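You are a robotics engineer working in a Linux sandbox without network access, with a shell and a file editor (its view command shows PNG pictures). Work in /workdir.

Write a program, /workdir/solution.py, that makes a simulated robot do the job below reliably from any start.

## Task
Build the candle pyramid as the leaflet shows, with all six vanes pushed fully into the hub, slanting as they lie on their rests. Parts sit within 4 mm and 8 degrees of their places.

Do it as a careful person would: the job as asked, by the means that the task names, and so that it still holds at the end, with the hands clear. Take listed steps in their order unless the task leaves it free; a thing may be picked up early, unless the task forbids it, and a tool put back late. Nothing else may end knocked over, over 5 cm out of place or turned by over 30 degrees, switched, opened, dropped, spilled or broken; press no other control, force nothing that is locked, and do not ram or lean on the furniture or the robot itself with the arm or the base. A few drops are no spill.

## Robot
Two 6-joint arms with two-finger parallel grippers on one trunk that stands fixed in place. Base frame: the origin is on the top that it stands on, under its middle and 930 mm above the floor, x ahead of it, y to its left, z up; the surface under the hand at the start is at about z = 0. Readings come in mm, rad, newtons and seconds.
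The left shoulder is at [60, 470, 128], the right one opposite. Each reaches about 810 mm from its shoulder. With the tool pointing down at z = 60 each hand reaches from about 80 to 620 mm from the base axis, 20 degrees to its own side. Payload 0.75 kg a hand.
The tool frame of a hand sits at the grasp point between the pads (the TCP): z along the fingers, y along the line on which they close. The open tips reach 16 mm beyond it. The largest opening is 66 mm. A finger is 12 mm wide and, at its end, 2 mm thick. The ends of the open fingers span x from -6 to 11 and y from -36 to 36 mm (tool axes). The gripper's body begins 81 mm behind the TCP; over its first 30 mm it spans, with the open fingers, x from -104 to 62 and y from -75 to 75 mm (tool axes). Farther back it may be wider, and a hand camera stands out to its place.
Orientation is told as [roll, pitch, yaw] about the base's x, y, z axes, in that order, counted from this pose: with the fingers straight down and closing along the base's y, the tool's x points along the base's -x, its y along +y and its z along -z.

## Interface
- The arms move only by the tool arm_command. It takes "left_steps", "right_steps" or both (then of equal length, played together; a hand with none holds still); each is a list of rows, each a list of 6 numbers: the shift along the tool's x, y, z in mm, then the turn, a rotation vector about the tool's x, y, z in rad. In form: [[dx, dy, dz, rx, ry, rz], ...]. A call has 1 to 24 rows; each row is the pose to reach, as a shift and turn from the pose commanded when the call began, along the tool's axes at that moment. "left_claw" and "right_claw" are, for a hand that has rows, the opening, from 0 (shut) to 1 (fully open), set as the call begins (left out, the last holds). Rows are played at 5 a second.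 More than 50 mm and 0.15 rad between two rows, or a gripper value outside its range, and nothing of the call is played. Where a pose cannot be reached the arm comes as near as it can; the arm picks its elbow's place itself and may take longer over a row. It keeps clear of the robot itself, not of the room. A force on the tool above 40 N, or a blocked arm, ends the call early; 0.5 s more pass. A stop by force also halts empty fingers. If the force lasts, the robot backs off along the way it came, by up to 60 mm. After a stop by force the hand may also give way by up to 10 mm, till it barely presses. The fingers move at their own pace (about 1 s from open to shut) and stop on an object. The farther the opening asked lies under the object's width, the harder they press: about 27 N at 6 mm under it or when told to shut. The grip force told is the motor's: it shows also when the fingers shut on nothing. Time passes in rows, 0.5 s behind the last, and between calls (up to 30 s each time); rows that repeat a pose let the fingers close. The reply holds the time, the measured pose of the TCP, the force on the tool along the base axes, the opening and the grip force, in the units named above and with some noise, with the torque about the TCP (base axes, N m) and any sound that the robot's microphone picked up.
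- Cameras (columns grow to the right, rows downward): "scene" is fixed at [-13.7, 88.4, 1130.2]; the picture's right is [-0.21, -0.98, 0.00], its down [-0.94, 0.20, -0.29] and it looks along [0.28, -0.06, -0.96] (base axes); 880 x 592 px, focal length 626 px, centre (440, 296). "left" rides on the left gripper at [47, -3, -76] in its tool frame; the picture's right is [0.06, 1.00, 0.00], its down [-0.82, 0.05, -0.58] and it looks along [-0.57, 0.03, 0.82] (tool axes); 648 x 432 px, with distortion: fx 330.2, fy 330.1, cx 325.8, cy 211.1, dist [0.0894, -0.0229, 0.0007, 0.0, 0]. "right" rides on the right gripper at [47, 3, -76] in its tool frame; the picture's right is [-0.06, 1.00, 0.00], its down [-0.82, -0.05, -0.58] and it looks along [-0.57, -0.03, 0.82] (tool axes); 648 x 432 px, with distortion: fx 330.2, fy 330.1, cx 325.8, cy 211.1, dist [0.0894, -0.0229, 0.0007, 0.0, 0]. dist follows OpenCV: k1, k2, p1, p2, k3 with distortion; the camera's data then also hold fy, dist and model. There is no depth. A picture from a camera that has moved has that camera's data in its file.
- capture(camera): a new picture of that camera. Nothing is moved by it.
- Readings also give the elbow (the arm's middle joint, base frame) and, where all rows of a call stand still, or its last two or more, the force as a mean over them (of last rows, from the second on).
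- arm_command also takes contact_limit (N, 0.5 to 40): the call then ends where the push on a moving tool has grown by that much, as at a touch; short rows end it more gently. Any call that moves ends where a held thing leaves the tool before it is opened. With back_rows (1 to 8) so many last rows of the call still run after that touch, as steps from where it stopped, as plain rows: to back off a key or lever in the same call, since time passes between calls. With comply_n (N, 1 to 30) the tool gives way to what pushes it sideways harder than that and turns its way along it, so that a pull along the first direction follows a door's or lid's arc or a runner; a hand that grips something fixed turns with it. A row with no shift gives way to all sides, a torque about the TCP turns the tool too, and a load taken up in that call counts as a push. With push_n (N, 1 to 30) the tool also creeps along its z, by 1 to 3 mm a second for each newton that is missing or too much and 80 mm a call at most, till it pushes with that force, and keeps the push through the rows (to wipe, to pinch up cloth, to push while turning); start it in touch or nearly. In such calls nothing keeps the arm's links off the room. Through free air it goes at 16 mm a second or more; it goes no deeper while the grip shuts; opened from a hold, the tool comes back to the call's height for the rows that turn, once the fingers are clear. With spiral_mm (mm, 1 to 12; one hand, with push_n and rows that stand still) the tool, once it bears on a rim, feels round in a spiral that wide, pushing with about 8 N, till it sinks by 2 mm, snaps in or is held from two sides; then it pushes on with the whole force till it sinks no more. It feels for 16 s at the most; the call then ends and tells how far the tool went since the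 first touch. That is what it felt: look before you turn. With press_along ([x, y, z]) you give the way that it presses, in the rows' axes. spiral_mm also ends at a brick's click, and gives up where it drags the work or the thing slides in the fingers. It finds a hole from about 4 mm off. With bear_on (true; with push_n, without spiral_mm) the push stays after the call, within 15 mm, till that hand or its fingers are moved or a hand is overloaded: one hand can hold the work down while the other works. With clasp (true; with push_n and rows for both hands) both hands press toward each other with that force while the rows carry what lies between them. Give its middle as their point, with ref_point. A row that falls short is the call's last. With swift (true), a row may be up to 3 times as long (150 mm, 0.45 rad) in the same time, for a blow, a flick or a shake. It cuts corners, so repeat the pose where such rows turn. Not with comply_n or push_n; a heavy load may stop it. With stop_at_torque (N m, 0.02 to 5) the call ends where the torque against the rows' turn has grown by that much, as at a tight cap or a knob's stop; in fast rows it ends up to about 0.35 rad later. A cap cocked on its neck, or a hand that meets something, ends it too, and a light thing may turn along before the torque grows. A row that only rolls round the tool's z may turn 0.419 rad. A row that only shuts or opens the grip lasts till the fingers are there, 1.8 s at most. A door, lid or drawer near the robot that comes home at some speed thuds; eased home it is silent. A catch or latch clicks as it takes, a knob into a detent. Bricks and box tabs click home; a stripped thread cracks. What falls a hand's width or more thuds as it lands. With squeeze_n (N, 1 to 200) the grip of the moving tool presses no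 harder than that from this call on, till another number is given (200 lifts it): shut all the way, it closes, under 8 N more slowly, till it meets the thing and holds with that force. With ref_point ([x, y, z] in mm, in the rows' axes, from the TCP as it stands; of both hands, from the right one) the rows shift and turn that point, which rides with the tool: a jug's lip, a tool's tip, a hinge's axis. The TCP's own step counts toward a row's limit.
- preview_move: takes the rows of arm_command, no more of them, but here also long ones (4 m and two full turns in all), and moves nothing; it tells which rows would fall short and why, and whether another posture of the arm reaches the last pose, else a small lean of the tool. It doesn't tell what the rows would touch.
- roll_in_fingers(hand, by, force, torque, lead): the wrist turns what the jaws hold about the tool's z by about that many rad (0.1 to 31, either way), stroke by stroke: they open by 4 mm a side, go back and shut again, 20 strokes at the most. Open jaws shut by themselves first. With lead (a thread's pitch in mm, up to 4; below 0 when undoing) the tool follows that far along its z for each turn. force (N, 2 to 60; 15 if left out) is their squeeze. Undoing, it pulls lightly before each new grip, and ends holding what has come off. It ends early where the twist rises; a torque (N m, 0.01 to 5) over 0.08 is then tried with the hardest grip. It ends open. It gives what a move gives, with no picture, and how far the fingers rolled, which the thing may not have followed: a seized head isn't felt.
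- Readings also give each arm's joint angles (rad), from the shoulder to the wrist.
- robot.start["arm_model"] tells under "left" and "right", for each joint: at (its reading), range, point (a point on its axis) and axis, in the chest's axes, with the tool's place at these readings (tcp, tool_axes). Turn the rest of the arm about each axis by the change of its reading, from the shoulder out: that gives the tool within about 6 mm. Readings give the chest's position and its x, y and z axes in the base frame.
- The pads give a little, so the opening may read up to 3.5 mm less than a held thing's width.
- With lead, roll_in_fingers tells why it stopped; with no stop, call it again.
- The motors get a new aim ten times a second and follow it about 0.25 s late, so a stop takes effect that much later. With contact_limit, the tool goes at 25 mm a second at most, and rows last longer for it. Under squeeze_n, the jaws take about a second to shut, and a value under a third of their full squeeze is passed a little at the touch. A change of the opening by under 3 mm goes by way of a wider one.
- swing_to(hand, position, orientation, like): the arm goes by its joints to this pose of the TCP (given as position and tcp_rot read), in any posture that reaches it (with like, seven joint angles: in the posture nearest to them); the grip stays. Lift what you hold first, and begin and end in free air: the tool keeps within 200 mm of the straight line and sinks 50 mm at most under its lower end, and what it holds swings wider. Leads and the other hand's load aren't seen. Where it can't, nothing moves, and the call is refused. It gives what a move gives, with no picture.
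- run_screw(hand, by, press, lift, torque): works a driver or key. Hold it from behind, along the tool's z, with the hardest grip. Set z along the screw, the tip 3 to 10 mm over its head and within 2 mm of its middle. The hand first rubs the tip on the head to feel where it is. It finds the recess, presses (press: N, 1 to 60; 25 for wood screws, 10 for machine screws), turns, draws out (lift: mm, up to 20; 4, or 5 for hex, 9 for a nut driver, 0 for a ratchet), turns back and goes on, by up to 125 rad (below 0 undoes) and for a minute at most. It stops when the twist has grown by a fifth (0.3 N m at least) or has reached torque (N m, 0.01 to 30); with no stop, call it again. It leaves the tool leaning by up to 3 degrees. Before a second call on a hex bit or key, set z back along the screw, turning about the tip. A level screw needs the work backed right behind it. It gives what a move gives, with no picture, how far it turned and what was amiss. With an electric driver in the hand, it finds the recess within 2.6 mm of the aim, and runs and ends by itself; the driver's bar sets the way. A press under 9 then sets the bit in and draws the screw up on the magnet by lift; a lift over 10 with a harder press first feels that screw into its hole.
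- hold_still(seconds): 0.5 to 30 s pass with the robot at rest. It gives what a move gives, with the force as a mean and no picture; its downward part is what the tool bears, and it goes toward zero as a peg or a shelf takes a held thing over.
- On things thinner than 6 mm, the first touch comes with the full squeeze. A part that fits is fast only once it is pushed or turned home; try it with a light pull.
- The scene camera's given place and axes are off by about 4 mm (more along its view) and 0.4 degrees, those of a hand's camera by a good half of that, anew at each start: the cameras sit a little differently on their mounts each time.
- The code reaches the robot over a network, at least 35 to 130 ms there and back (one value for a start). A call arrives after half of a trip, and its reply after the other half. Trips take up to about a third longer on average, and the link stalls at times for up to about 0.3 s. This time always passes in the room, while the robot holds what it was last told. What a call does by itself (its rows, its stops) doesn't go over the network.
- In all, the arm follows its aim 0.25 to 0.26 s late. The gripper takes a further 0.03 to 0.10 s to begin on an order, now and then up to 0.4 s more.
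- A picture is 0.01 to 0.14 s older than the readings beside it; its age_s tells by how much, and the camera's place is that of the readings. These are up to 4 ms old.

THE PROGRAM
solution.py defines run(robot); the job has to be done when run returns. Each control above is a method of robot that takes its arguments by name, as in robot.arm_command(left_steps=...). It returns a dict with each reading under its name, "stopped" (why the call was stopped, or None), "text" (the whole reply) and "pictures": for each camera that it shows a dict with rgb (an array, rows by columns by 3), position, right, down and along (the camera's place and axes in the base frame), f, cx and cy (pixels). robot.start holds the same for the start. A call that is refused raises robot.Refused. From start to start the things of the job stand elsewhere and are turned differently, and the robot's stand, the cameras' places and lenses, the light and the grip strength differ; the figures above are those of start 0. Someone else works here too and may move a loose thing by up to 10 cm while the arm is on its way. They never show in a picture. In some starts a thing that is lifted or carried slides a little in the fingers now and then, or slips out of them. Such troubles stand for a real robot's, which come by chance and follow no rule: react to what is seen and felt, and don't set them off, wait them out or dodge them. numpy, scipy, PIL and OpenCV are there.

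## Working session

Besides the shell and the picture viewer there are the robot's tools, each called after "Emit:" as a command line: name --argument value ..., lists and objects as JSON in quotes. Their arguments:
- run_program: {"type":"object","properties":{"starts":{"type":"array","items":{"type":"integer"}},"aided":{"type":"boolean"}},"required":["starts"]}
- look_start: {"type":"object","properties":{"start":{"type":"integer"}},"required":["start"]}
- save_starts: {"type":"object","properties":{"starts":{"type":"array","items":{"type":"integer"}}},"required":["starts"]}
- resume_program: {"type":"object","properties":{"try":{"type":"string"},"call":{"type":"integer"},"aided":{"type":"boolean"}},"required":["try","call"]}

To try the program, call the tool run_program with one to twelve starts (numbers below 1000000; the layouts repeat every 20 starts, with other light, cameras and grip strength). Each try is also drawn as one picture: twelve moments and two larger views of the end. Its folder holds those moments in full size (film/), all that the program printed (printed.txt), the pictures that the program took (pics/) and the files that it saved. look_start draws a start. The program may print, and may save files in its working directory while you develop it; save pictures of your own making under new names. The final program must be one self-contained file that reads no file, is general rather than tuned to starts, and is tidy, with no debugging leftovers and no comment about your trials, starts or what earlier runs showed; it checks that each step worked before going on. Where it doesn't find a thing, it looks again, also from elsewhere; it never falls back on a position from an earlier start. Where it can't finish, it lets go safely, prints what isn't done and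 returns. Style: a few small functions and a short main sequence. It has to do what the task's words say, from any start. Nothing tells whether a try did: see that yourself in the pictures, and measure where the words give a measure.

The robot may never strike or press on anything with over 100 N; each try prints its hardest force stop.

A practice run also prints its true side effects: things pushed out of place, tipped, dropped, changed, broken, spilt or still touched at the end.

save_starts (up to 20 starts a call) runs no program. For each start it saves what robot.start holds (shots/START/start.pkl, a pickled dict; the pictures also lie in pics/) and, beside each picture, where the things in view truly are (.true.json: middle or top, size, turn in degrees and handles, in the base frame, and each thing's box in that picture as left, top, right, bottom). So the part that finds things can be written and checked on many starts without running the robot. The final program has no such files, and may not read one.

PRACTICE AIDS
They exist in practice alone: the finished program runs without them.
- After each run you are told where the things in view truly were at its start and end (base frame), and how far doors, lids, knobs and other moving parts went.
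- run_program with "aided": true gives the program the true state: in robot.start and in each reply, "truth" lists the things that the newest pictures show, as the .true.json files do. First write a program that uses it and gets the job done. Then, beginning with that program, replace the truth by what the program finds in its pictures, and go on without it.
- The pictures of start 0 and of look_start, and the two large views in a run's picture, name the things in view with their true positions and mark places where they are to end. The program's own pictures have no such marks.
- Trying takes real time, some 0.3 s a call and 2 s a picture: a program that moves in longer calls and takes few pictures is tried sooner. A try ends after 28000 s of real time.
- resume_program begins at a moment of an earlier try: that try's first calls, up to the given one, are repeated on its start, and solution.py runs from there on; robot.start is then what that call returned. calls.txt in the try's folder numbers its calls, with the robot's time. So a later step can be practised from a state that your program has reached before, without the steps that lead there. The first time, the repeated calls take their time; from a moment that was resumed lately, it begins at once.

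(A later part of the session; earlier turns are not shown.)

```bash
cd /workdir; cat src/a_geom.py src/b_shape.py src/c_model.py
```

```text
import functools
import itertools

import cv2
import numpy as np
from scipy.sparse.csgraph import dijkstra
from scipy.spatial import ConvexHull
from scipy.spatial.transform import Rotation

rad, deg = np.radians, np.degrees
X, Y, Z = np.eye(3)


class Failed(Exception):
    """A step did not work; the message says what was seen or felt."""


# ---------------------------------------------------------------- poses (4 x 4, mm)

def unit(v):
    return v / np.maximum(np.linalg.norm(v, axis=-1, keepdims=True), 1e-12)


def norm(v):
    return float(np.linalg.norm(v))


def wrap(angle, period=2 * np.pi):
    return (angle + period / 2) % period - period / 2


def pose(p=(0, 0, 0), R=None):
    T = np.eye(4)
    T[:3, 3] = p
    if R is not None:
        T[:3, :3] = R
    return T


def rot(v):
    return cv2.Rodrigues(np.asarray(v, float))[0]


def turn(v):
    return pose(R=rot(v))


def inv(T):
    return pose(-T[:3, :3].T @ T[:3, 3], T[:3, :3].T)


def apply(T, points):
    return np.asarray(points, float) @ T[:3, :3].T + T[:3, 3]


def step(v):
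    """The pose for a shift and a rotation vector."""
    return pose(v[:3], rot(v[3:]))


def offset(A, B):
    """Shift and rotation vector that lead from A to B, along A's axes."""
    D = inv(A) @ B
    return np.r_[D[:3, 3], Rotation.from_matrix(D[:3, :3]).as_rotvec()]


def shifted(T, v):
    return pose(T[:3, 3] + v, T[:3, :3])


def rot_between(a, b):
    axis = np.cross(a, b)
    if norm(axis) < 1e-9 and a @ b < 0:
        return rot(np.pi * unit(np.cross(a, [0.6, 0.8, 0.01])))
    return rot(unit(axis) * np.arctan2(norm(axis), a @ b))


def angle_between(a, b):
    return deg(np.arctan2(norm(np.cross(a, b)), a @ b))


def heading(v):
    return np.arctan2(v[1], v[0])


def level(angle):
    return np.array([np.cos(angle), np.sin(angle), 0.0])


# ---------------------------------------------------------------- shapes

COLOURS = dict(table=(182, 160, 143), mat=(125, 133, 124), walnut=(122, 89, 73), pine=(240, 212, 162),
               brass=(190, 145, 62), red=(188, 46, 41), black=(45, 45, 48), green=(88, 148, 104),
               paper=(240, 238, 235), steel=(120, 120, 118), hole=(38, 26, 22), knot=(120, 95, 60),
               socket=(95, 16, 18), robot=(48, 48, 50), unknown=(170, 165, 160))
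MATERIAL = {name: i for i, name in enumerate(COLOURS)}
RGB = np.array(list(COLOURS.values()), float)
EDGE_STEP = 1.003
MAX_FACES = 12


class Shape:
    """Cone sections and convex blocks, with points along their edges."""

    def __init__(self):
        self.cones = np.zeros((0, 11))      # foot, axis, height, two radii, material, outlined
        self.planes = np.zeros((0, MAX_FACES, 4))
        self.balls = np.zeros((0, 5))       # ball round each block, material
        self.edges = np.zeros((0, 6))       # point, direction
        self.corners = np.zeros((0, 3))

    def line(self, a, b):
        a, b = np.array(a, float), np.array(b, float)
        n = max(int(norm(b - a) / EDGE_STEP), 1)
        points = a + np.outer((np.arange(n) + 0.5) / n, b - a)
        self.edges = np.vstack([self.edges, np.c_[points, np.tile(unit(b - a), (n, 1))]])

    def circle(self, T, r, z):
        n = max(int(2 * np.pi * r / EDGE_STEP), 16)
        a = np.arange(n) * 2 * np.pi / n
        points = apply(T, np.c_[r * np.cos(a), r * np.sin(a), np.full(n, z)])
        self.edges = np.vstack([self.edges, np.c_[points, np.c_[-np.sin(a), np.cos(a), 0 * a] @ T[:3, :3].T]])

    def lathe(self, material, profile, T=np.eye(4), edges=True):
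        """A turned piece from (radius, height) pairs that rise along T's z."""
        for (r0, z0), (r1, z1) in zip(profile, profile[1:]):
            if z1 > z0:
                row = [*apply(T, [0, 0, z0]), *T[:3, 2], z1 - z0, r0, r1, MATERIAL[material], edges]
                self.cones = np.vstack([self.cones, row])
        for r, z in profile if edges else ():
            self.circle(T, r, z)
        return self

    def hole(self, x, y, z, r, material='hole'):
        self.lathe(material, [(r, z - 0.02), (r, z + 0.02)], pose([x, y, 0]), edges=False)
        self.circle(pose([x, y, 0]), r, z + 0.02)

    def block(self, material, corners):
        corners = np.array(corners, float)
        faces = ConvexHull(corners).equations
        faces = faces[np.unique(faces.round(4) + 0.0, axis=0, return_index=True)[1]]
        middle = (corners.min(0) + corners.max(0)) / 2
        self.planes = np.vstack([self.planes, [np.resize(faces, (MAX_FACES, 4))]])
        radius = np.linalg.norm(corners - middle, axis=1).max()
        self.balls = np.vstack([self.balls, [*middle, radius, MATERIAL[material]]])
        self.corners = np.vstack([self.corners, corners])
        return self

    def prism(self, material, outline, z0, z1, T=np.eye(4), edges=True):
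        low, high = (apply(T, [(x, y, z) for x, y in outline]) for z in (z0, z1))
        for i in range(len(outline)) if edges else ():
            self.line(high[i - 1], high[i])
            if z1 - z0 > 0.5:
                self.line(low[i - 1], low[i])
                self.line(low[i], high[i])
        return self.block(material, np.vstack([low, high]))

    def box(self, material, xs, ys, zs, T=np.eye(4), edges=True):
        outline = [(xs[0], ys[0]), (xs[1], ys[0]), (xs[1], ys[1]), (xs[0], ys[1])]
        return self.prism(material, outline, *zs, T, edges)

    def outline(self, eye):
        """Edge points, with those where the turned pieces are seen to end from this eye."""
        c = self.cones[self.cones[:, 10] > 0]
        foot, axis, height, r0, r1 = c[:, :3], c[:, 3:6], c[:, 6], c[:, 7], c[:, 8]
        rise = np.sum((eye - foot) * axis, 1)
        out = eye - foot - rise[:, None] * axis
        cos = (r0 + (r1 - r0) / height * rise) / np.maximum(np.linalg.norm(out, axis=1), 1e-6)
        counts = np.where(abs(cos) < 0.98, np.maximum(height / EDGE_STEP, 1), 0).astype(int)
        i = np.repeat(np.arange(len(c)), counts)
        s = ((np.arange(len(i)) - (np.cumsum(counts) - counts)[i] + 0.5) / counts[i])[:, None]
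        parts = [self.edges]
        for side in (-1, 1):
            way = cos[i, None] * unit(out[i]) + side * np.sqrt(1 - cos[i, None] ** 2) * np.cross(axis[i], unit(out[i]))
            run = axis[i] * height[i, None] + way * (r1 - r0)[i, None]
            parts.append(np.c_[foot[i] + way * r0[i, None] + s * run, unit(run)])
        return np.vstack(parts)

    def skin(self):
        """Points spread over the shape's edges and flanks."""
        flanks = [self.outline(1e4 * eye)[len(self.edges):, :3] for eye in (X, Y)]
        return np.vstack([self.corners, np.vstack([self.edges[:, :3], *flanks])[::5]])

    def bounds(self):
        return self.skin.min(0) - 2, self.skin.max(0) + 2

    def gap(self, points, limit):
        """How far the nearest of the points lies outside the shape, up to the limit."""
        points = points[np.all((points > self.bounds[0] - limit) & (points < self.bounds[1] + limit), 1)]
        if len(points) and len(self.cones):
            c, d = self.cones, points[:, None] - self.cones[:, :3]
            h = np.einsum('nck,ck->nc', d, c[:, 3:6])
            radius = c[:, 7] + (c[:, 8] - c[:, 7]) * np.clip(h / c[:, 6], 0, 1)
            out, past = np.sqrt(abs(np.sum(d * d, 2) - h * h)) - radius, abs(h - c[:, 6] / 2) - c[:, 6] / 2
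            limit = min(limit, np.where(np.minimum(out, past) > 0, np.hypot(out, past), np.maximum(out, past)).min())
        if len(points) and len(self.planes):
            near = np.linalg.norm(self.balls[:, :3] - points.mean(0), axis=1) - self.balls[:, 3]
            planes = self.planes[near < limit + norm(np.ptp(points, axis=0))]
            limit = min(limit, (planes[..., :3] @ points.T + planes[..., 3:]).max(1).min(initial=limit))
        return limit


class Frame:
    """A pose, perhaps riding on another one, and the shape that it carries."""

    def __init__(self, T, shape=None, parent=None):
        self.T, self.shape, self.parent = T, shape, parent

    def world(self):
        return self.T if self.parent is None else self.parent.world() @ self.T

    def chain(self):
        return [self] + (self.parent.chain() if self.parent else [])


def clearance(these, those, limit=25.0):
    """The least gap between two groups of bodies, up to the limit."""
    placed = [[(b.shape, b.world()) for b in group] for group in (these, those)]
    balls = [np.array([[*apply(T, sum(s.bounds) / 2), norm(s.bounds[1] - s.bounds[0]) / 2] for s, T in group])
             for group in placed]
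    apart = np.linalg.norm(balls[0][:, None, :3] - balls[1][:, :3], axis=2) - balls[0][:, 3:] - balls[1][:, 3]
    for i, j in zip(*np.nonzero(apart < limit)):
        (a, A), (b, B) = placed[0][i], placed[1][j]
        D = inv(B) @ A
        limit = a.gap(apply(inv(D), b.skin), b.gap(apply(D, a.skin), limit))
        if limit <= 0:
            break
    return limit


def pairs_near(rays, centres, radii):
    """The rays from the origin that pass through each ball."""
    along = rays.astype('f4') @ centres.T.astype('f4')
    need = np.sum(centres ** 2, 1) - radii ** 2 - 1
    return np.nonzero(along > np.where(need > 0, np.sqrt(abs(need)), -1e9).astype('f4'))


def hit_cones(rays, cones):
    i, j = pairs_near(rays, cones[:, :3] + cones[:, 3:6] * cones[:, 6:7] / 2,
                      np.hypot(cones[:, 6] / 2, cones[:, 7:9].max(1)))
    d, c = rays[i], cones[j]
    o, axis, height, r0, r1 = -c[:, :3], c[:, 3:6], c[:, 6], c[:, 7], c[:, 8]
    oz, dz, k = np.sum(o * axis, 1), np.sum(d * axis, 1) + 1e-12, (r1 - r0) / height
    o, d = o - oz[:, None] * axis, d - dz[:, None] * axis
    a, b = np.sum(d * d, 1) - (k * dz) ** 2 + 1e-12, np.sum(o * d, 1) - (r0 + k * oz) * k * dz
    disc = b * b - a * (np.sum(o * o, 1) - (r0 + k * oz) ** 2)
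    side = (-b - np.sqrt(abs(disc))) / a
    side[(disc < 0) | (abs(oz + side * dz - height / 2) > height / 2) | (side < 0)] = np.inf
    cap = (np.where(dz < 0, height, 0) - oz) / dz
    cap[(np.linalg.norm(o + cap[:, None] * d, axis=1) > np.where(dz < 0, r1, r0)) | (cap < 0)] = np.inf
    t = np.minimum(side, cap)
    flank = unit(unit(o + np.minimum(t, 1e5)[:, None] * d) - k[:, None] * axis)
    return i, j, t, np.where((cap < side)[:, None], -np.sign(dz)[:, None] * axis, flank)


def hit_blocks(rays, planes, balls):
    i, j = pairs_near(rays, balls[:, :3], balls[:, 3])
    slope = np.einsum('nfk,nk->nf', planes[j, :, :3], rays[i]) + 1e-12
    t = -planes[j, :, 3] / slope
    enter = np.where(slope < 0, t, -np.inf)
    face, near = enter.argmax(1), enter.max(1)
    near[(near > np.where(slope > 0, t, np.inf).min(1)) | (near < 0)] = np.inf
    return i, j, near, planes[j, face, :3]


def cast(bodies, eye, rays):
    """Distance, material, surface normal and body number of what each ray meets first."""
    cones, planes, balls = [], [], []
    for number, body in enumerate(bodies):
        T, s = shifted(body.world(), -eye), body.shape
        c, b = s.cones, s.balls
        cones.append(np.c_[apply(T, c[:, :3]), c[:, 3:6] @ T[:3, :3].T, c[:, 6:10], np.full(len(c), number)])
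        planes.append(s.planes @ inv(T))
        balls.append(np.c_[apply(T, b[:, :3]), b[:, 3:], np.full(len(b), number)])
    cones, planes, balls = np.vstack(cones), np.vstack(planes), np.vstack(balls)
    depth, normal = np.full(len(rays), 1e5), np.tile(Z, (len(rays), 1))
    labels = np.tile([MATERIAL['unknown'], -1], (len(rays), 1))
    for (i, j, t, n), solids in ((hit_cones(rays, cones), cones), (hit_blocks(rays, planes, balls), balls)):
        np.minimum.at(depth, i, t)
        first = t <= depth[i]
        normal[i[first]], labels[i[first]] = n[first], solids[j[first], -2:]
    return depth, labels[:, 0], normal, labels[:, 1]


# ---------------------------------------------------------------- the kit (origin: the table under the base's middle)

MAT_TOP, BASE_TOP, BEARING_TOP = 12.0, 32.0, 36.0
MAT_X, MAT_Y = (-150, 215), (-375, 375)
PILLAR_LENGTH, PILLAR_PEG = 132.0, 11.0
SHAFT_LENGTH, DISC_TOP = 157.0, 23.4
SINGER_PEG, CROSS_THICKNESS = 9.0, 12.0
HUB_FLAT, SOCKET_HEIGHT, SOCKET_DEPTH = 22.0, 11.0, 13.8
SHAFT_FOOT, PILLAR_FOOT, CROSS_FOOT, HUB_FOOT = 24.4, 21.0, 142.0, 166.0
PILLAR_HOLES = [85 * level(rad(a)) for a in (-45, 45, -135, 135)]
SINGER_HOLES = [38 * level(rad(a)) + DISC_TOP * Z for a in (0, 120, 240)]
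PILLAR_RACK = [pose([x, 345, 15]) for x in (-90, -30, 30, 90)]
VANE_RESTS = [pose([x, y, 30], rot(-np.pi / 2 * Z)) for y in (-130, -262) for x in (40, -30, -100)]
CROSS_REST = pose([112, 215, MAT_TOP], rot(np.pi / 4 * Z))


def room_shape():
    """The table, and the space that the leaflet, the wall and the carton take up."""
    s = Shape().box('table', (-360, 480), (-900, 900), (-40, 0), edges=False)
    s.block('unknown', [(x, y, z) for x, z in ((250, 0), (375, 290), (430, 290), (430, 0)) for y in (-275, 225)])
    s.box('unknown', (430, 500), (-900, 900), (0, 900), edges=False)
    return s.box('unknown', (-400, 430), (-900, -598), (0, 215), edges=False)


def lamp_shape():
    return Shape().box('unknown', (-270, 430), (262, 570), (535, 850), edges=False)


def mat_shape():
    s = Shape().box('mat', MAT_X, MAT_Y, (0, MAT_TOP - 1))
    s.box('mat', np.add(MAT_X, (1.5, -1.5)), np.add(MAT_Y, (1.5, -1.5)), (0, MAT_TOP), edges=False)
    return s.box('paper', (-146.2, -132), (-65.2, 65.2), (MAT_TOP, MAT_TOP + 0.1))


def racks_shape():
    s = Shape().box('pine', (-110, 110), (330, 360), (MAT_TOP, 26))
    s.box('pine', (-100, -40), (175, 235), (MAT_TOP, 28)).hole(-70, 205, 28, 3.2, 'knot')
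    s.box('pine', (115, 145), (-270, -110), (MAT_TOP, 24))
    for y in (-130, -190, -250):
        s.hole(130, y, 24, 4.4, 'knot')
    for rest in VANE_RESTS:
        T = shifted(rest, -rest[2, 3] * Z)
        s.box('pine', (2.5, 12), (-8, 8), (MAT_TOP, 26), T)
        for ys in ((-8, -5), (5, 8)):
            s.box('pine', (2.5, 12), ys, (26, 28), T)
        s.box('pine', (85.5, 95), (-23, -19.2), (MAT_TOP, 23.3), T)
        s.box('pine', (85.5, 95), (3.5, 11.9), (MAT_TOP, 33), T)
    return s


def base_shape():
    s = Shape().lathe('walnut', [(105, MAT_TOP), (105, BASE_TOP)])
    s.lathe('brass', [(16, BASE_TOP), (16, BEARING_TOP)]).hole(0, 0, BEARING_TOP, 3.1)
    for k, hole in enumerate(PILLAR_HOLES):
        ring = 88 * level(k * np.pi / 2)
        s.lathe('brass', [(10, BASE_TOP), (10, 41)], pose(ring)).hole(*ring[:2], 41, 6.8)
        s.hole(*hole[:2], BASE_TOP, 6.1)
    return s


def turntable_shape():
    s = Shape().lathe('green', [(56, 11.8), (56, DISC_TOP)]).lathe('steel', [(1, 0), (3, 3), (3, 11.8)])
    s.lathe('steel', [(3, DISC_TOP), (3, SHAFT_LENGTH - 2.2), (0.6, SHAFT_LENGTH)])
    for hole in SINGER_HOLES:
        s.hole(*hole, 4.2)
    return s


def singer_shape():
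    s = Shape().lathe('pine', [(2.8, 0), (4, 1.2), (4, SINGER_PEG)])
    s.lathe('red', [(9.9, SINGER_PEG), (10, 27.2), (9.3, 33.2), (4.5, 41.4)])
    s.lathe('pine', [(4.5, 41.4), (6.4, 42.2), (7.2, 45.7), (6, 51)])
    return s.lathe('black', [(9.5, 51), (9.7, 52.2), (5.9, 52.2), (5.9, 59.9)])


def pillar_shape():
    half = [(4.2, 0), (6, 2), (6, PILLAR_PEG), (10, PILLAR_PEG), (10, 21), (7.2, 26.2), (10.2, 32), (10.2, 35),
            (7.2, 41.1), (10, 44.9)]
    return Shape().lathe('pine', half + [(r, PILLAR_LENGTH - z) for r, z in half[::-1]])


def cross_shape():
    s = Shape()
    bar = [(100, 7), (94, 13), (-94, 13), (-100, 7), (-100, -7), (-94, -13), (94, -13), (100, -7)]
    for k in range(2):
        s.prism('walnut', bar, 0, CROSS_THICKNESS, turn(k * np.pi / 2 * Z))
    for k in range(4):
        s.hole(*85 * level(k * np.pi / 2)[:2], CROSS_THICKNESS, 6.3)
    s.hole(0, 0, CROSS_THICKNESS, 3.5)
    return s


def hub_shape():
    corners = [HUB_FLAT / np.cos(np.pi / 6) * level(rad(a))[:2] for a in range(30, 360, 60)]
    s = Shape().prism('red', corners, 0, 22).lathe('red', [(7.7, 22), (7.7, 37.3), (5, 40)])
    for k in range(6):
        s.box('socket', (SOCKET_HEIGHT - 4.1, SOCKET_HEIGHT + 4.1), (-4.3, 4.3), (HUB_FLAT - 0.02, HUB_FLAT + 0.02),
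              turn(k * np.pi / 3 * Z) @ turn(-np.pi / 2 * Y))
    return s


def vane_shape():
    blade = [(36, -9), (98, -20), (110, -13), (110, 13), (98, 20), (36, 9)]
    return Shape().box('pine', (0, 42), (-4, 4), (-3.8, 3.8)).prism('pine', blade, -1.1, 1.1, turn(rad(30) * X))


def rotor_shape():
    """The space that the vanes sweep."""
    return Shape().lathe('unknown', [(120, HUB_FOOT - 8), (120, HUB_FOOT + 24)])


# ---------------------------------------------------------------- the robot's body

def stand_shape():
    s = Shape().lathe('unknown', [(48, 0), (48, 100)])
    s.lathe('unknown', [(24, 100), (24, 500)], turn(-0.2 * Y))
    for y in (-470, 470):
        s.lathe('robot', [(105, 0), (105, 15), (65, 15), (65, 130)], pose([60, y, 0]))
    return s


def finger_shape(side):
    """A finger, from its inner face; only the edges that show sharply are given."""
    c = np.array([(8.2, 0, 16), (-1.85, 0, 16), (8.2, 1.5, 16), (-1.85, 1.5, 16),
                  (22.5, 7, -55), (-27.3, 7, -55), (22.5, 32.6, -55), (-27.3, 32.6, -55)]) * [1, side, 1]
    s = Shape().block('robot', c)
    for a, b in ((0, 1), (1, 5), (2, 6)):
        s.line(c[a], c[b])
    s.corners = np.vstack([c[:4] + (c[4:] - c[:4]) * share for share in np.linspace(0, 1, 18)])
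    s.lathe('robot', [(9.6, 7), (9.6, 30)], pose([15.5, 0, -47]) @ turn(-side * np.pi / 2 * X), edges=False)
    return s.box('robot', (-27, 23), (7 * side, 30 * side), (-68, -55), edges=False)


def gripper_shape():
    s = Shape().box('robot', (-27, 22), (-75, 75), (-105, -68)).box('robot', (22, 62), (-13, 13), (-98, -66))
    s.box('robot', (-107, -55), (-27, 27), (-147, -99)).box('robot', (-55, 25), (-24, 24), (-150, -105))
    return s.box('robot', (-32, 34), (-31, 31), (-215, -150))


def link_shape():
    return Shape().box('robot', (-28, 28), (-32, 32), (-25, 325))
```

```bash
cd /workdir; cat src/d_fit.py src/e_arm.py src/f_parts.py
```

```text
# ---------------------------------------------------------------- fitting shapes to pictures

def camera_pose(picture):
    u, _, vt = np.linalg.svd(np.column_stack([picture['right'], picture['down'], picture['along']]))
    return pose(picture['position'], u @ vt)


class View(Frame):
    """A picture, the pose of its camera and the bodies that may show in it."""

    def __init__(self, picture, T, parent=None, bodies=()):
        super().__init__(T, None, parent)
        self.bodies = list(bodies)
        self.rgb = np.asarray(picture['rgb'], 'f4')
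        self.tint = tint(self.rgb)
        self.size = np.array(self.rgb.shape[1::-1])
        self.f = np.array([picture['f'], picture.get('fy', picture['f'])])
        self.centre = np.array([picture['cx'], picture['cy']]) - 0.5
        self.dist = np.array(picture.get('dist', np.zeros(5)), float)

    def project(self, points):
        p = apply(inv(self.world()), points)
        xy = p[..., :2] / np.maximum(p[..., 2:], 1e-3)
        k1, k2, p1, p2, k3 = self.dist
        x, y = xy[..., 0], xy[..., 1]
        r2 = np.minimum(x * x + y * y, 2.0)
        skew = np.stack([2 * p1 * x * y + p2 * (r2 + 2 * x * x), p1 * (r2 + 2 * y * y) + 2 * p2 * x * y], -1)
        bent = xy * (1 + r2 * (k1 + r2 * (k2 + r2 * k3)))[..., None] + np.clip(skew, -0.01, 0.01)
        return bent * self.f + self.centre

    def rays(self, pixels):
        flat = ((np.reshape(pixels, (-1, 1, 2)) - self.centre) / self.f).astype(float)
        xy = cv2.undistortPoints(flat, np.eye(3), self.dist)[:, 0]
        return unit(np.c_[xy, np.ones(len(xy))]) @ self.world()[:3, :3].T

    def eye(self):
        return self.world()[:3, 3]

    def on_level(self, pixels, z):
        rays = self.rays(pixels)
        return self.eye() + rays * ((z - self.eye()[2]) / np.minimum(rays[:, 2:], -1e-3))

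    def inside(self, pixels, margin=3):
        return np.all((pixels > margin) & (pixels < self.size - 1 - margin), -1)

    def freeze(self, moving):
        """Keep the camera and the moving bodies where they stand now."""
        self.T, self.parent = self.world(), None
        self.bodies = [Frame(b.world(), b.shape) if b in moving else b for b in self.bodies]

    def expect(self, pixels, bodies=None):
        return cast(self.bodies if bodies is None else bodies, self.eye(), self.rays(pixels))

    def materials(self):
        """The likeliest material of each pixel, with the light's colour taken from the mat and the table."""
        grid = np.mgrid[8:self.size[0]:16, 8:self.size[1]:16].reshape(2, -1).T
        material = self.expect(grid)[1]
        ground = np.isin(material, [MATERIAL['mat'], MATERIAL['table']])
        light = np.median(np.vstack([self.rgb[grid[:, 1], grid[:, 0]][ground] / RGB[material[ground]], [1, 1, 1]]), 0)
        entries = [(MATERIAL[name], RGB[MATERIAL[name]] * dim + glare) for name, dims, glares in PALETTE
                   for dim in np.geomspace(*dims, 7) for glare in glares]
        palette = tint(np.minimum(np.array([rgb for _, rgb in entries]) * light, 255))
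        seen = tint(cv2.GaussianBlur(self.rgb, (0, 0), 0.7))
        nearest = (seen @ (2 * palette.T) - np.sum(palette ** 2, 1)).argmax(2)
        return np.array([m for m, _ in entries])[nearest]


PALETTE = [('table', (0.4, 1.3), [0]), ('mat', (0.52, 1.35), [0]), ('walnut', (0.45, 1.25), [0]),
           ('pine', (0.45, 1.2), [0]), ('brass', (0.4, 1.1), [0]), ('red', (0.35, 1.25), [0, 25]),
           ('black', (0.3, 1.4), [0]), ('green', (0.5, 1.1), [0, 35, 70]), ('paper', (0.7, 1.1), [0])]


def tint(rgb):
    """Colours in a space where brightness counts for less than hue."""
    log = np.log(rgb + 20).astype('f4')
    return log - 0.65 * log.mean(-1, keepdims=True)


def lookup(image, pixels):
    return cv2.remap(image, pixels[..., 0].astype('f4'), pixels[..., 1].astype('f4'), cv2.INTER_LINEAR,
                     borderMode=cv2.BORDER_REPLICATE)


def shade(material, normal):
    return RGB[material] * (0.68 + 0.32 * np.maximum(normal[:, 2:], -0.1))


class Edges:
    """The edge points that a view should show, with the change of colour across each."""

    def __init__(self, view, subjects, wanted=None, spacing=5.0):
        self.view, eye = view, view.eye()
        self.subjects = [b for b in view.bodies if b in subjects]
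        rows = []
        for number, body in enumerate(self.subjects):
            e = body.shape.outline(apply(inv(body.world()), eye))
            T = body.world()
            p = apply(T, e[:, :3])
            a, b = view.project(p), view.project(p + 0.1 * e[:, 3:] @ T[:3, :3].T)
            gap = np.linalg.norm(b - a, axis=1) * 10 * EDGE_STEP
            share = gap / (spacing * 0.4 if wanted and body in wanted else spacing)
            keep = view.inside(a) & (np.arange(len(e)) * 0.618034 % 1 < share)
            rows.append(np.c_[np.full(len(e), number), e[:, :3], p, a, unit(b - a)[:, ::-1] * [1, -1]][keep])
        rows = np.vstack(rows + [np.zeros((0, 11))])
        if len(rows):
            distance = np.linalg.norm(rows[:, 4:7] - eye, axis=1)
            rows = rows[cast(view.bodies, eye, unit(rows[:, 4:7] - eye))[0] > distance - 0.4]
        change = np.zeros((len(rows), 3))
        if len(rows):
            pixels = rows[:, 7:9] + np.array([-2.4, -0.7, 0.7, 2.4])[:, None, None] * rows[:, 9:11]
            _, material, normal, _ = cast(view.bodies, eye, view.rays(pixels))
            colour, material = tint(shade(material, normal)).reshape(4, -1, 3), material.reshape(4, -1)
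            change = colour[2] - colour[1]
            size = np.linalg.norm(change, axis=1)
            clutter = np.linalg.norm(colour[1] - colour[0], axis=1) + np.linalg.norm(colour[3] - colour[2], axis=1)
            keep = (size > np.where(material[1] == material[2], 0.19, 0.13)) & (clutter < np.maximum(0.9 * size, 0.2))
            rows, change = rows[keep], change[keep]
        self.owner, self.local, self.normal = rows[:, 0].astype(int), rows[:, 1:4], rows[:, 9:11]
        self.change = unit(change)

    def of(self, body):
        return self.owner == (self.subjects.index(body) if body in self.subjects else -1)

    def points(self):
        T = np.array([b.world() for b in self.subjects] + [np.eye(4)])[self.owner]
        return np.einsum('nij,nj->ni', T[:, :3, :3], self.local) + T[:, :3, 3]

    def motion(self, frames):
        """The points' pixels, and how these move with each frame's six freedoms."""
        p = self.points()
        pixels = self.view.project(p)
        slope = np.stack([self.view.project(p + 0.01 * d) - pixels for d in np.eye(3)], -1) * 100
        J = np.zeros((len(p), 2, 6 * len(frames)))
        for k, frame in enumerate(frames):
            rides = np.array([frame in b.chain() for b in self.subjects] + [False])[self.owner]
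            sign = rides.astype(float) - (frame in self.view.chain())
            if sign.any():
                T = frame.world()
                along = slope @ T[:3, :3] * sign[:, None, None]
                J[:, :, 6 * k:6 * k + 6] = np.concatenate([along, np.cross(apply(inv(T), p)[:, None], along)], 2)
        return pixels, J

    def search(self, reach):
        """Find each point's edge along its normal, to a part of a pixel."""
        pixels = self.view.project(self.points())
        self.found, self.weight = pixels, np.zeros(len(pixels))
        if not len(pixels):
            return
        s = np.arange(-2 * reach - 4, 2 * reach + 5) / 2
        line = pixels[:, None] + s[:, None] * self.normal[:, None]
        aside = self.normal[:, None, ::-1] * [1, -1]
        rgb = sum(lookup(self.view.rgb, line + k * aside) for k in (-0.8, 0, 0.8)) / 3
        jump = tint(rgb[:, 6:]) - tint(rgb[:, :-6])
        strength = np.einsum('nsk,nk->ns', jump, self.change)
        strength *= np.clip((abs(strength) / (np.linalg.norm(jump, axis=2) + 1e-6) - 0.2) / 0.5, 0, 1)
        s = s[3:-3]
        slope = np.linalg.norm(rgb[:, 5:-1] - rgb[:, 1:-5], axis=2)
        peak = (slope[:, 1:-1] >= slope[:, :-2]) & (slope[:, 1:-1] > slope[:, 2:])
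        merit = peak * np.sqrt(np.maximum(strength[:, 1:-1], 0)) * (1 - 0.5 * (s[1:-1] / reach) ** 2)
        k, n = merit.argmax(1) + 1, np.arange(len(pixels))
        a, b, c = slope[n, k - 1], slope[n, k], slope[n, k + 1]
        shift = s[k] + 0.25 * np.clip((a - c) / np.minimum(a - 2 * b + c, -1e-6), -1, 1)
        self.found = pixels + shift[:, None] * self.normal
        self.weight = np.clip((strength[n, k] - 0.035) / 0.09, 0, 1) * (merit.max(1) > 0)

    def misses(self):
        return np.sum((self.found - self.view.project(self.points())) * self.normal, 1)


def spread(shift, tilt, pivot=(0, 0, 0)):
    """The root of a pose's covariance, from mm and from degrees about a pivot."""
    root = np.diag(np.r_[np.broadcast_to(shift, 3), rad(np.broadcast_to(tilt, 3))] + 1e-6)
    root[:3, 3:] = np.cross(pivot, root[3:, 3:]).T
    return root


class Fit:
    """Moves the free frames, each within its spread, till the subjects' edges lie on those in the views."""

    def __init__(self, views, subjects, free):
        self.views, self.subjects, self.frames = views, subjects, list(free)
        self.prior = [f.T.copy() for f in self.frames]
        self.root = np.zeros((6 * len(free),) * 2)
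        for k, f in enumerate(self.frames):
            self.root[6 * k:6 * k + 6, 6 * k:6 * k + 6] = free[f]
        self.x = np.zeros(len(self.root))

    def set(self, x):
        self.x = x
        for f, T, v in zip(self.frames, self.prior, (self.root @ x).reshape(-1, 6)):
            f.T = T @ step(v)

    def sample(self, spacing=5.0):
        self.edges = [Edges(v, self.subjects, self.frames, spacing) for v in self.views]

    def sweep(self, width=2.5, budget=5000):
        """Try a grid over the freedoms that move the edges most; returns the grid's step in pixels."""
        self.sample(9.0)
        sets = [(e, *e.motion(self.frames)) for e in self.edges if len(e.owner)]
        if not sets:
            return 0
        A = np.vstack([J.reshape(-1, len(self.x)) for _, _, J in sets]) @ self.root
        size, modes = np.linalg.eigh(A.T @ A / (len(A) / 2))
        size, pitch = np.sqrt(np.maximum(size, 1e-12)), 2.0
        while np.prod(2 * np.floor(width * size / pitch) + 1) > budget:
            pitch *= 1.1
        ticks = [np.arange(-n, n + 1) * pitch / s for s, n in zip(size, np.floor(width * size / pitch))]
        grid = np.array(list(itertools.product(*ticks))) @ modes.T
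        score, count = np.zeros(len(grid)), 0
        for e, pixels, J in sets:
            soft = cv2.GaussianBlur(e.view.tint, (0, 0), pitch * 0.5)
            slopes = np.dstack([np.gradient(soft, axis=1), np.gradient(soft, axis=0)]).reshape(-1, 6) * (pitch + 1)
            want = (e.normal[:, :, None] * e.change[:, None]).reshape(-1, 6).astype('f4')
            for i in range(0, len(pixels), 1 + len(pixels) // 400):
                at = np.clip(pixels[i] + 0.5 + grid @ (J[i] @ self.root).T, 0, e.view.size - 1).astype(int)
                g = slopes[at[:, 1] * e.view.size[0] + at[:, 0]]
                power = np.sum(g * g, 1)
                score += np.maximum(g @ want[i], 0) ** 2 / (power + 0.004)
                count += 1
        self.set(self.x + grid[np.argmax(score / count - 0.004 * np.sum((grid + self.x) ** 2, 1))])
        return pitch

    def solve(self, softness):
        for _ in range(4):
            H, g = np.eye(len(self.x)), -self.x
            for e in self.edges:
                pixels, J = e.motion(self.frames)
                A = np.einsum('nk,nkj->nj', e.normal, J) @ self.root
                miss = np.sum((e.found - pixels) * e.normal, 1)
                w = e.weight / (1 + (miss / softness) ** 2) ** 2 / max(softness, 1.0) ** 2
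                H, g = H + A.T @ (A * w[:, None]), g + A.T @ (w * miss)
            self.set(self.x + np.linalg.solve(H, g))
        self.covariance = self.root @ np.linalg.inv(H) @ self.root.T

    def refine(self, reaches=(8, 5, 3, 2)):
        self.x = np.linalg.solve(self.root, np.concatenate([offset(T, f.T) for T, f in zip(self.prior, self.frames)]))
        for reach in reaches:
            self.sample()
            for _ in range(2):
                for e in self.edges:
                    e.search(reach)
                self.solve(reach * 0.5)
        return self

    def support(self, *bodies):
        """The share and the number of the bodies' edge points that the pictures bear out."""
        good = np.concatenate([((e.weight > 0.15) & (abs(e.misses()) < 1.1))[e.of(b)]
                               for e in self.edges for b in bodies])
        return good.sum() / max(len(good), 1), int(good.sum())

    def doubt(self, frame):
        k = 6 * self.frames.index(frame)
        return self.covariance[k:k + 6, k:k + 6]


# ---------------------------------------------------------------- the arms

UPPER_ARM, FOREARM, HAND, BEND = 305.85, 300.0, 199.75, np.arctan2(59.55, 300)
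LOWEST = np.array([-3.0, -1.75, 0.36, -3.0, 0.2, -3.0])
HIGHEST = np.array([3.0, 1.18, 2.95, 3.0, 2.1, 3.0])
PARKED = rad([0, -48, 124, 0, 85, 0])
POINTING_DOWN = np.diag([-1.0, 1.0, -1.0])
FULL_OPENING = 66.0


def tool_axes(azimuth, lean=0, roll=0):
    """Fingers that lean from straight down toward the azimuth, then roll (degrees)."""
    return rot(rad(azimuth) * Z) @ rot(-rad(lean) * Y) @ POINTING_DOWN @ rot(rad(roll) * Z)


def links(q):
    """The upper arm, forearm and tool for these joint angles, from the shoulder."""
    swing = rot(q[0] * Z)
    upper, fore = swing @ rot((q[1] + BEND) * Y), swing @ rot((q[1] + q[2]) * Y)
    elbow, tool = UPPER_ARM * upper[:, 2], fore @ rot(q[3] * Z) @ rot(q[4] * Y) @ rot(q[5] * Z)
    return pose(R=upper), pose(elbow, fore), pose(elbow + FOREARM * fore[:, 2] + HAND * tool[:, 2], tool)


def joints(T):
    """The joint angles for one or many tool poses; the elbow is past its limit where they are out of reach."""
    R = T[..., :3, :3]
    x, y, z = np.moveaxis(T[..., :3, 3] - HAND * R[..., 2], -1, 0)
    cos = (x * x + y * y + z * z - UPPER_ARM ** 2 - FOREARM ** 2) / (2 * UPPER_ARM * FOREARM)
    swing, bend = np.arctan2(y, x), np.arccos(np.clip(cos, -1, 1))
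    upper = np.arctan2(np.hypot(x, y), z) - np.arctan2(FOREARM * np.sin(bend), UPPER_ARM + FOREARM * np.cos(bend))
    out = np.stack([np.cos(swing), np.sin(swing), 0 * swing], -1)
    along = out * np.sin(upper + bend)[..., None] + Z * np.cos(upper + bend)[..., None]
    aside = np.cross(Z, out)
    M = np.stack([np.cross(aside, along), aside, along], -2) @ R
    return np.stack([swing, upper - BEND, bend + BEND, np.arctan2(M[..., 1, 2], M[..., 0, 2]),
                     np.arccos(np.clip(M[..., 2, 2], -1, 1)), np.arctan2(M[..., 2, 1], -M[..., 2, 0])], -1)


def within_limits(q):
    return np.all((q > LOWEST) & (q < HIGHEST), -1)


def sag_and_friction(q):
    """By how much the joints give under the arm's weight, and by how much they trail when they move."""
    fore = np.sin(q[1] + q[2])
    load = max(np.sin(q[1] + BEND) + 0.55 * fore, 0)
    return rad([0, load, 0.55 * fore, 0, 0.1, 0]), rad([0.28, 0.15 + 0.45 * load, 0.42 * fore, 0.13, 0.15, 0.35])


class Arm:
    """One arm: where it truly is, learnt from its camera, and moves that allow for its soft joints."""

    def __init__(self, robot, name, stand):
        self.robot, self.name, self.stand = robot, name, stand
        self.side = 1 if name == 'left' else -1
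        self.shoulder = pose([60, 470 * self.side, 128])
        self.error = np.zeros(18)           # of the shoulder's pose, the joints' zeros and the tool's pose
        self.covariance = np.diag(np.r_[9, 9, 6, rad([0.4, 0.4, 0.4, 1.5, 1.5, 1.5, 2.5, 2.5, 2.5]),
                                        1.5, 1.5, 1.5, rad([0.3, 0.3, 0.3])] ** 2)
        self.upper, self.fore = Frame(pose(), link_shape()), Frame(pose(), link_shape())
        self.hand = Frame(pose(), gripper_shape())
        self.fingers = [Frame(pose(), finger_shape(side), self.hand) for side in (1, -1)]
        self.bodies = [*self.fingers, self.hand, self.fore, self.upper]
        self.camera = Frame(inv(self.tool_reading(robot.start)) @ camera_pose(robot.start['pictures'][name]))
        self.nominal_camera = self.camera.T
        self.aim, self.held, self.q = None, None, None
        self.way = np.zeros(6)
        self.read(robot.start)

    def tool_reading(self, reply):
        R = Rotation.from_euler('xyz', reply[self.name + '_tcp_rot']).as_matrix()
        return pose(reply[self.name + '_position'], R @ POINTING_DOWN)

    def read(self, reply):
        self.width, self.force = reply[self.name + '_gripper_width'], np.array(reply[self.name + '_wrist_force'])
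        self.take_reading(self.tool_reading(reply))

    def take_reading(self, T):
        q = joints(inv(self.shoulder) @ T)
        moved = 0 if self.q is None else min(norm(q - self.q), 1.0)
        self.covariance[12:, 12:] += spread(0.3, 0.06) ** 2 * moved
        self.q = q
        self.show()

    def root(self, error):
        return self.stand.T @ self.shoulder @ step(error[:6])

    def tool(self, q=None, error=None):
        """The tool's true pose at these joint readings."""
        q, error = self.q if q is None else q, self.error if error is None else error
        return self.root(error) @ links(q + error[6:12])[2] @ step(error[12:])

    def joints_for(self, T):
        return joints(inv(self.root(self.error)) @ T @ inv(step(self.error[12:]))) - self.error[6:12]

    def show(self, q=None, width=None):
        """Set the arm's bodies as they would stand at these joints, or as they stand now."""
        q, width = self.q if q is None else q, self.width if width is None else width
        self.upper.T, self.fore.T, hand = (self.root(self.error) @ T for T in links(q + self.error[6:12]))
        self.hand.T = hand @ step(self.error[12:])
        for finger, side in zip(self.fingers, (1, -1)):
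            finger.T = pose([0, side * width / 2, 0])

    def doubt(self):
        """How the tool's pose hangs on the errors, and its covariance."""
        T = self.tool()
        A = np.array([offset(T, self.tool(error=self.error + 1e-5 * d)) for d in np.eye(18)]).T / 1e-5
        return A, A @ self.covariance @ A.T + spread(0.15, 0.03) ** 2

    def learn(self, T, covariance):
        """Take in the tool's pose as a picture has shown it."""
        A, before = self.doubt()
        gain = self.covariance @ A.T @ np.linalg.inv(before)
        self.error = self.error + gain @ offset(self.tool(), T)
        self.covariance = self.covariance - gain @ (before - covariance) @ gain.T
        self.show()

    def command(self, rows, **options):
        reply = self.robot.arm_command(**{self.name + '_steps': np.asarray(rows, float).tolist()}, **options)
        self.read(reply)
        if reply['stopped']:
            self.aim = None
            self.read(self.robot.hold_still(seconds=1))
        if self.held and self.width < 0.45 * self.held.kind.width:
            part, self.held = self.held, None
            part.lose()
            raise Failed(f'the {part.kind.name} left the fingers')
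        if reply['stopped']:
            raise Failed(f"the {self.name} arm was stopped: {reply['stopped']}")

    def take_up(self):
        """Make the commanded pose known again, with the hand staying about where it is."""
        q = self.q - sag_and_friction(self.q)[0]
        T = self.shoulder @ links(q)[2]
        angles = Rotation.from_matrix(T[:3, :3] @ POINTING_DOWN).as_euler('xyz')
        self.read(self.robot.swing_to(hand=self.name, position=T[:3, 3].tolist(), orientation=angles.tolist()))
        self.aim, self.way = q, np.zeros(6)

    def send(self, aims):
        for first in range(0, len(aims), 24):
            start, chunk = links(self.aim)[2], aims[first:first + 24]
            self.aim = chunk[-1]
            self.command([offset(start, links(q)[2]) for q in chunk])

    def follow(self, path, pace=45.0):
        """Go through these joint positions, by no more than `pace` mm a row."""
        if self.aim is None:
            self.take_up()
        aims, last = [self.aim], self.q
        for q in path:
            sag, friction = sag_and_friction(q)
            self.way = np.clip(self.way + (q - last) / rad(0.15), -1, 1)
            aims += subdivide(aims[-1], q - sag + friction * self.way, pace)
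            last = q
        self.send(aims[1:])

    def reach(self, poses):
        path = self.joints_for(np.array(poses))
        if not within_limits(path).all():
            raise Failed(f'the {self.name} arm cannot reach')
        return path

    def move(self, T, pace):
        """Go straight to a tool pose."""
        start = self.tool()
        v = offset(start, T)
        count = int(max(norm(v[:3]) / (0.7 * pace), norm(v[3:]) / 0.1)) + 1
        self.follow(self.reach([start @ step(v * (k + 1) / count) for k in range(count)]), pace)

    def run_up(self, T, way):
        """Come to a pose along `way` with every joint moving, so that friction leaves much the same miss each time."""
        line = self.reach([shifted(T, -way * back) for back in (32, 24, 17, 11, 7, 3, 0)])
        span = line[-1] - line[0]
        extra = np.sign(span) * np.maximum(rad([0.5, 0.9, 0.7, 0.6, 0.6, 0.8]) - abs(span), 0)
        path = line - np.outer([1, 0.65, 0.3, 0, 0, 0, 0], extra)
        self.follow([line[2], path[0], *path])

    def ease(self):
        """Stop pressing and stay."""
        self.way = np.zeros(6)
        self.follow([self.q])

    def grip(self, width):
        self.command(np.zeros((1, 6)), **{self.name + '_claw': width / FULL_OPENING})


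def subdivide(a, b, pace):
    """Joint positions from a to b that are each within a row's step of the last."""
    for count in itertools.count(1):
        path = np.linspace(a, b, count + 1)
        tools = [links(q)[2] for q in path]
        steps = np.array([offset(A, B) for A, B in zip(tools, tools[1:])]).reshape(-1, 2, 3)
        if np.all(np.linalg.norm(steps, axis=2) < [pace, 0.14]):
            return list(path[1:])


# ---------------------------------------------------------------- the parts: how they may lie and be gripped

PAD = np.array([2.7, 0, 9])       # the middle of the fingers' hold, in the tool's axes


class Kind:
    """A sort of part. `middle` and `radius` bound its colours; tilts and twists (degrees) are the ways it may lie."""

    def __init__(self, name, shape, colour, middle, radius, tilts, twists, width, grasps):
        self.name, self.shape, self.colour, self.width = name, shape, MATERIAL[colour], width
        self.middle, self.radius = np.array(middle, float), radius
        self.round = name in ('singer', 'pillar')
        self.lies = [rot(rad(yaw) * Z) @ rot(rad(tilt) * Y) @ rot(rad(twist) * Z)
                     for tilt in tilts for twist in twists for yaw in (range(0, 360, 20) if tilt else [0])]
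        self.grasps, self.grasp_costs = (np.array(column) for column in zip(*grasps))


def grasp(point, azimuth, lean, roll, depth):
    """The tool's pose on a part when `point` lies between the pads, `depth` behind the fingertips."""
    return pose(point, tool_axes(azimuth, lean, roll)) @ pose([-PAD[0], 0, depth - 16])


def upright_grasps(heights, depth, leans=(15, 25, 35, 45, 55, 65)):
    return [(grasp([0, 0, height], azimuth, lean, roll, depth), cost + ((lean - 30) / 30) ** 2 + roll / 120)
            for height, cost in heights for lean in leans for roll in (0, 180) for azimuth in range(0, 360, 15)]


TURNTABLE = Kind('turntable', turntable_shape(), 'green', [0, 0, 20], 57, (0, 13, 26, 112), [0], 6,
                 upright_grasps([(115, 0), (140, 0.5)], 10))
SINGER = Kind('singer', singer_shape(), 'red', [0, 0, 24], 36, (0, 70, 90), [0], 20, upright_grasps([(25, 0)], 6))
PILLAR = Kind('pillar', pillar_shape(), 'pine', [0, 0, 66], 66, (0, 75, 90), [0], 20,
              upright_grasps([(78, 0), (116, 0.7)], 9))
CROSS = Kind('cross', cross_shape(), 'walnut', [0, 0, 6], 100, (0, 12), range(0, 90, 15), 26,
             [(grasp(-out * level(rad(azimuth)) + 8 * Z, azimuth, lean, 0, 4), ((lean - 35) / 30) ** 2 + out / 100)
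              for azimuth in range(0, 360, 90) for lean in range(15, 60, 5) for out in (32, 45)])
HUB = Kind('hub', hub_shape(), 'red', [0, 0, 14], 29, (0, 24, 90, 140), (0, 20, 40), 15.4,
           upright_grasps([(31, 0)], 4.5, (0, 15, 25, 35, 45)))
VANE = Kind('vane', vane_shape(), 'pine', [64, 0, 0], 64, (0, 30, 150), (90, -90), 8,
            [(grasp([25, 0, 0], 180, lean, roll, 5), ((lean - 25) / 15) ** 2 + roll / 45)
             for lean in range(10, 45, 5) for roll in (0, 180)])


class Part(Frame):
    def __init__(self, kind, T=None):
        super().__init__(pose() if T is None else T, kind.shape)
        self.kind, self.found, self.sure, self.fitted = kind, T is not None, T is not None, False

    def middle(self):
        return apply(self.world(), self.kind.middle)

    def spread(self, shift, tilt, pivot=None):
        return spread(shift, np.multiply(tilt, [1, 1, not self.kind.round]),
                      self.kind.middle if pivot is None else pivot)

    def ride(self, parent):
        T = self.world()
        self.parent, self.T = parent, T if parent is None else inv(parent.world()) @ T

    def lose(self):
        self.ride(None)
        self.found = self.sure = self.fitted = False


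def patches(view, kind, others):
    """The middles of the patches of a kind's colour that the other bodies do not account for."""
    mask = cv2.morphologyEx((view.materials[::2, ::2] == kind.colour).astype('u1'), cv2.MORPH_OPEN, np.ones((2, 2)))
    cells = np.argwhere(mask)
    if not len(cells):
        return []
    depth, material = view.expect(cells[:, ::-1] * 2, others)[:2]
    mask[tuple(cells[np.isin(material, [kind.colour, MATERIAL['robot'], MATERIAL['unknown']])].T)] = 0
    area = np.zeros(mask.shape)
    area[tuple(cells.T)] = (2 * depth / view.f[0]) ** 2
    count, labels, _, middles = cv2.connectedComponentsWithStats(cv2.morphologyEx(mask, cv2.MORPH_OPEN, np.ones((2, 2))))
    areas = np.bincount(labels.ravel(), area.ravel(), count)
    return [2 * middles[k] for k in np.argsort(-areas) if k and areas[k] > 2.5 * kind.radius][:6]


def guesses(view, kind, pixel, others):
    """Ways in which a part may lie at this pixel, as (area explained, share of it borne out, pose)."""
    spot = view.on_level(pixel, 30)[0]
    ground = max(60 - cast(others, spot + 30 * Z, -Z[None])[0][0], 0)
    depth = norm(spot - view.eye())
    cell = kind.radius / 16 * view.f[0] / depth
    grid = pixel + cell * np.moveaxis(np.mgrid[-26:27, -26:27], 0, -1)[..., ::-1]
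    behind, expected = (a.reshape(53, 53) for a in view.expect(grid, others)[:2])
    spots = np.clip(np.rint(grid), 0, view.size - 1).astype(int)
    seen = view.materials[spots[..., 1], spots[..., 0]]
    open_ = view.inside(grid, 0) & (behind > depth - kind.radius)
    colours = [kind.colour] + ([MATERIAL['black'], MATERIAL['pine']] if kind is SINGER else [])
    evidence = np.dstack([open_ * np.where(seen == c, expected != c, -0.7 if c == kind.colour else -0.1)
                          for c in colours]).astype('f4')
    rays, trial, found = view.rays(grid[8:-8, 8:-8]), Frame(pose(), kind.shape), []
    for R in kind.lies:
        height = ground - ((kind.shape.skin - kind.middle) @ R[2]).min()
        trial.T = pose(view.on_level(pixel, height)[0] - R @ kind.middle, R)
        material = cast([trial], view.eye(), rays)[1].reshape(37, 37)
        template = np.dstack([material == c for c in colours]).astype('f4')
        score = cv2.matchTemplate(evidence, template, cv2.TM_CCORR)
        row, column = np.unravel_index(score.argmax(), score.shape)
        middle = view.on_level(grid[18 + row, 18 + column], height)[0]
        share = min(score.max() / max(template[..., 0].sum(), 1), 1)
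        found.append((score.max() * (1 + 0.03 * R[2, 2]), share, pose(middle - R @ kind.middle, R)))
    return found


def recognise(view, part):
    """Poses in which the view may show the part, the likeliest first."""
    others = [b for b in view.bodies if b is not part]
    found = [g for pixel in patches(view, part.kind, others) for g in guesses(view, part.kind, pixel, others)]
    return sorted((g for g in found if g[1] > 0.4), key=lambda g: -g[0])
```

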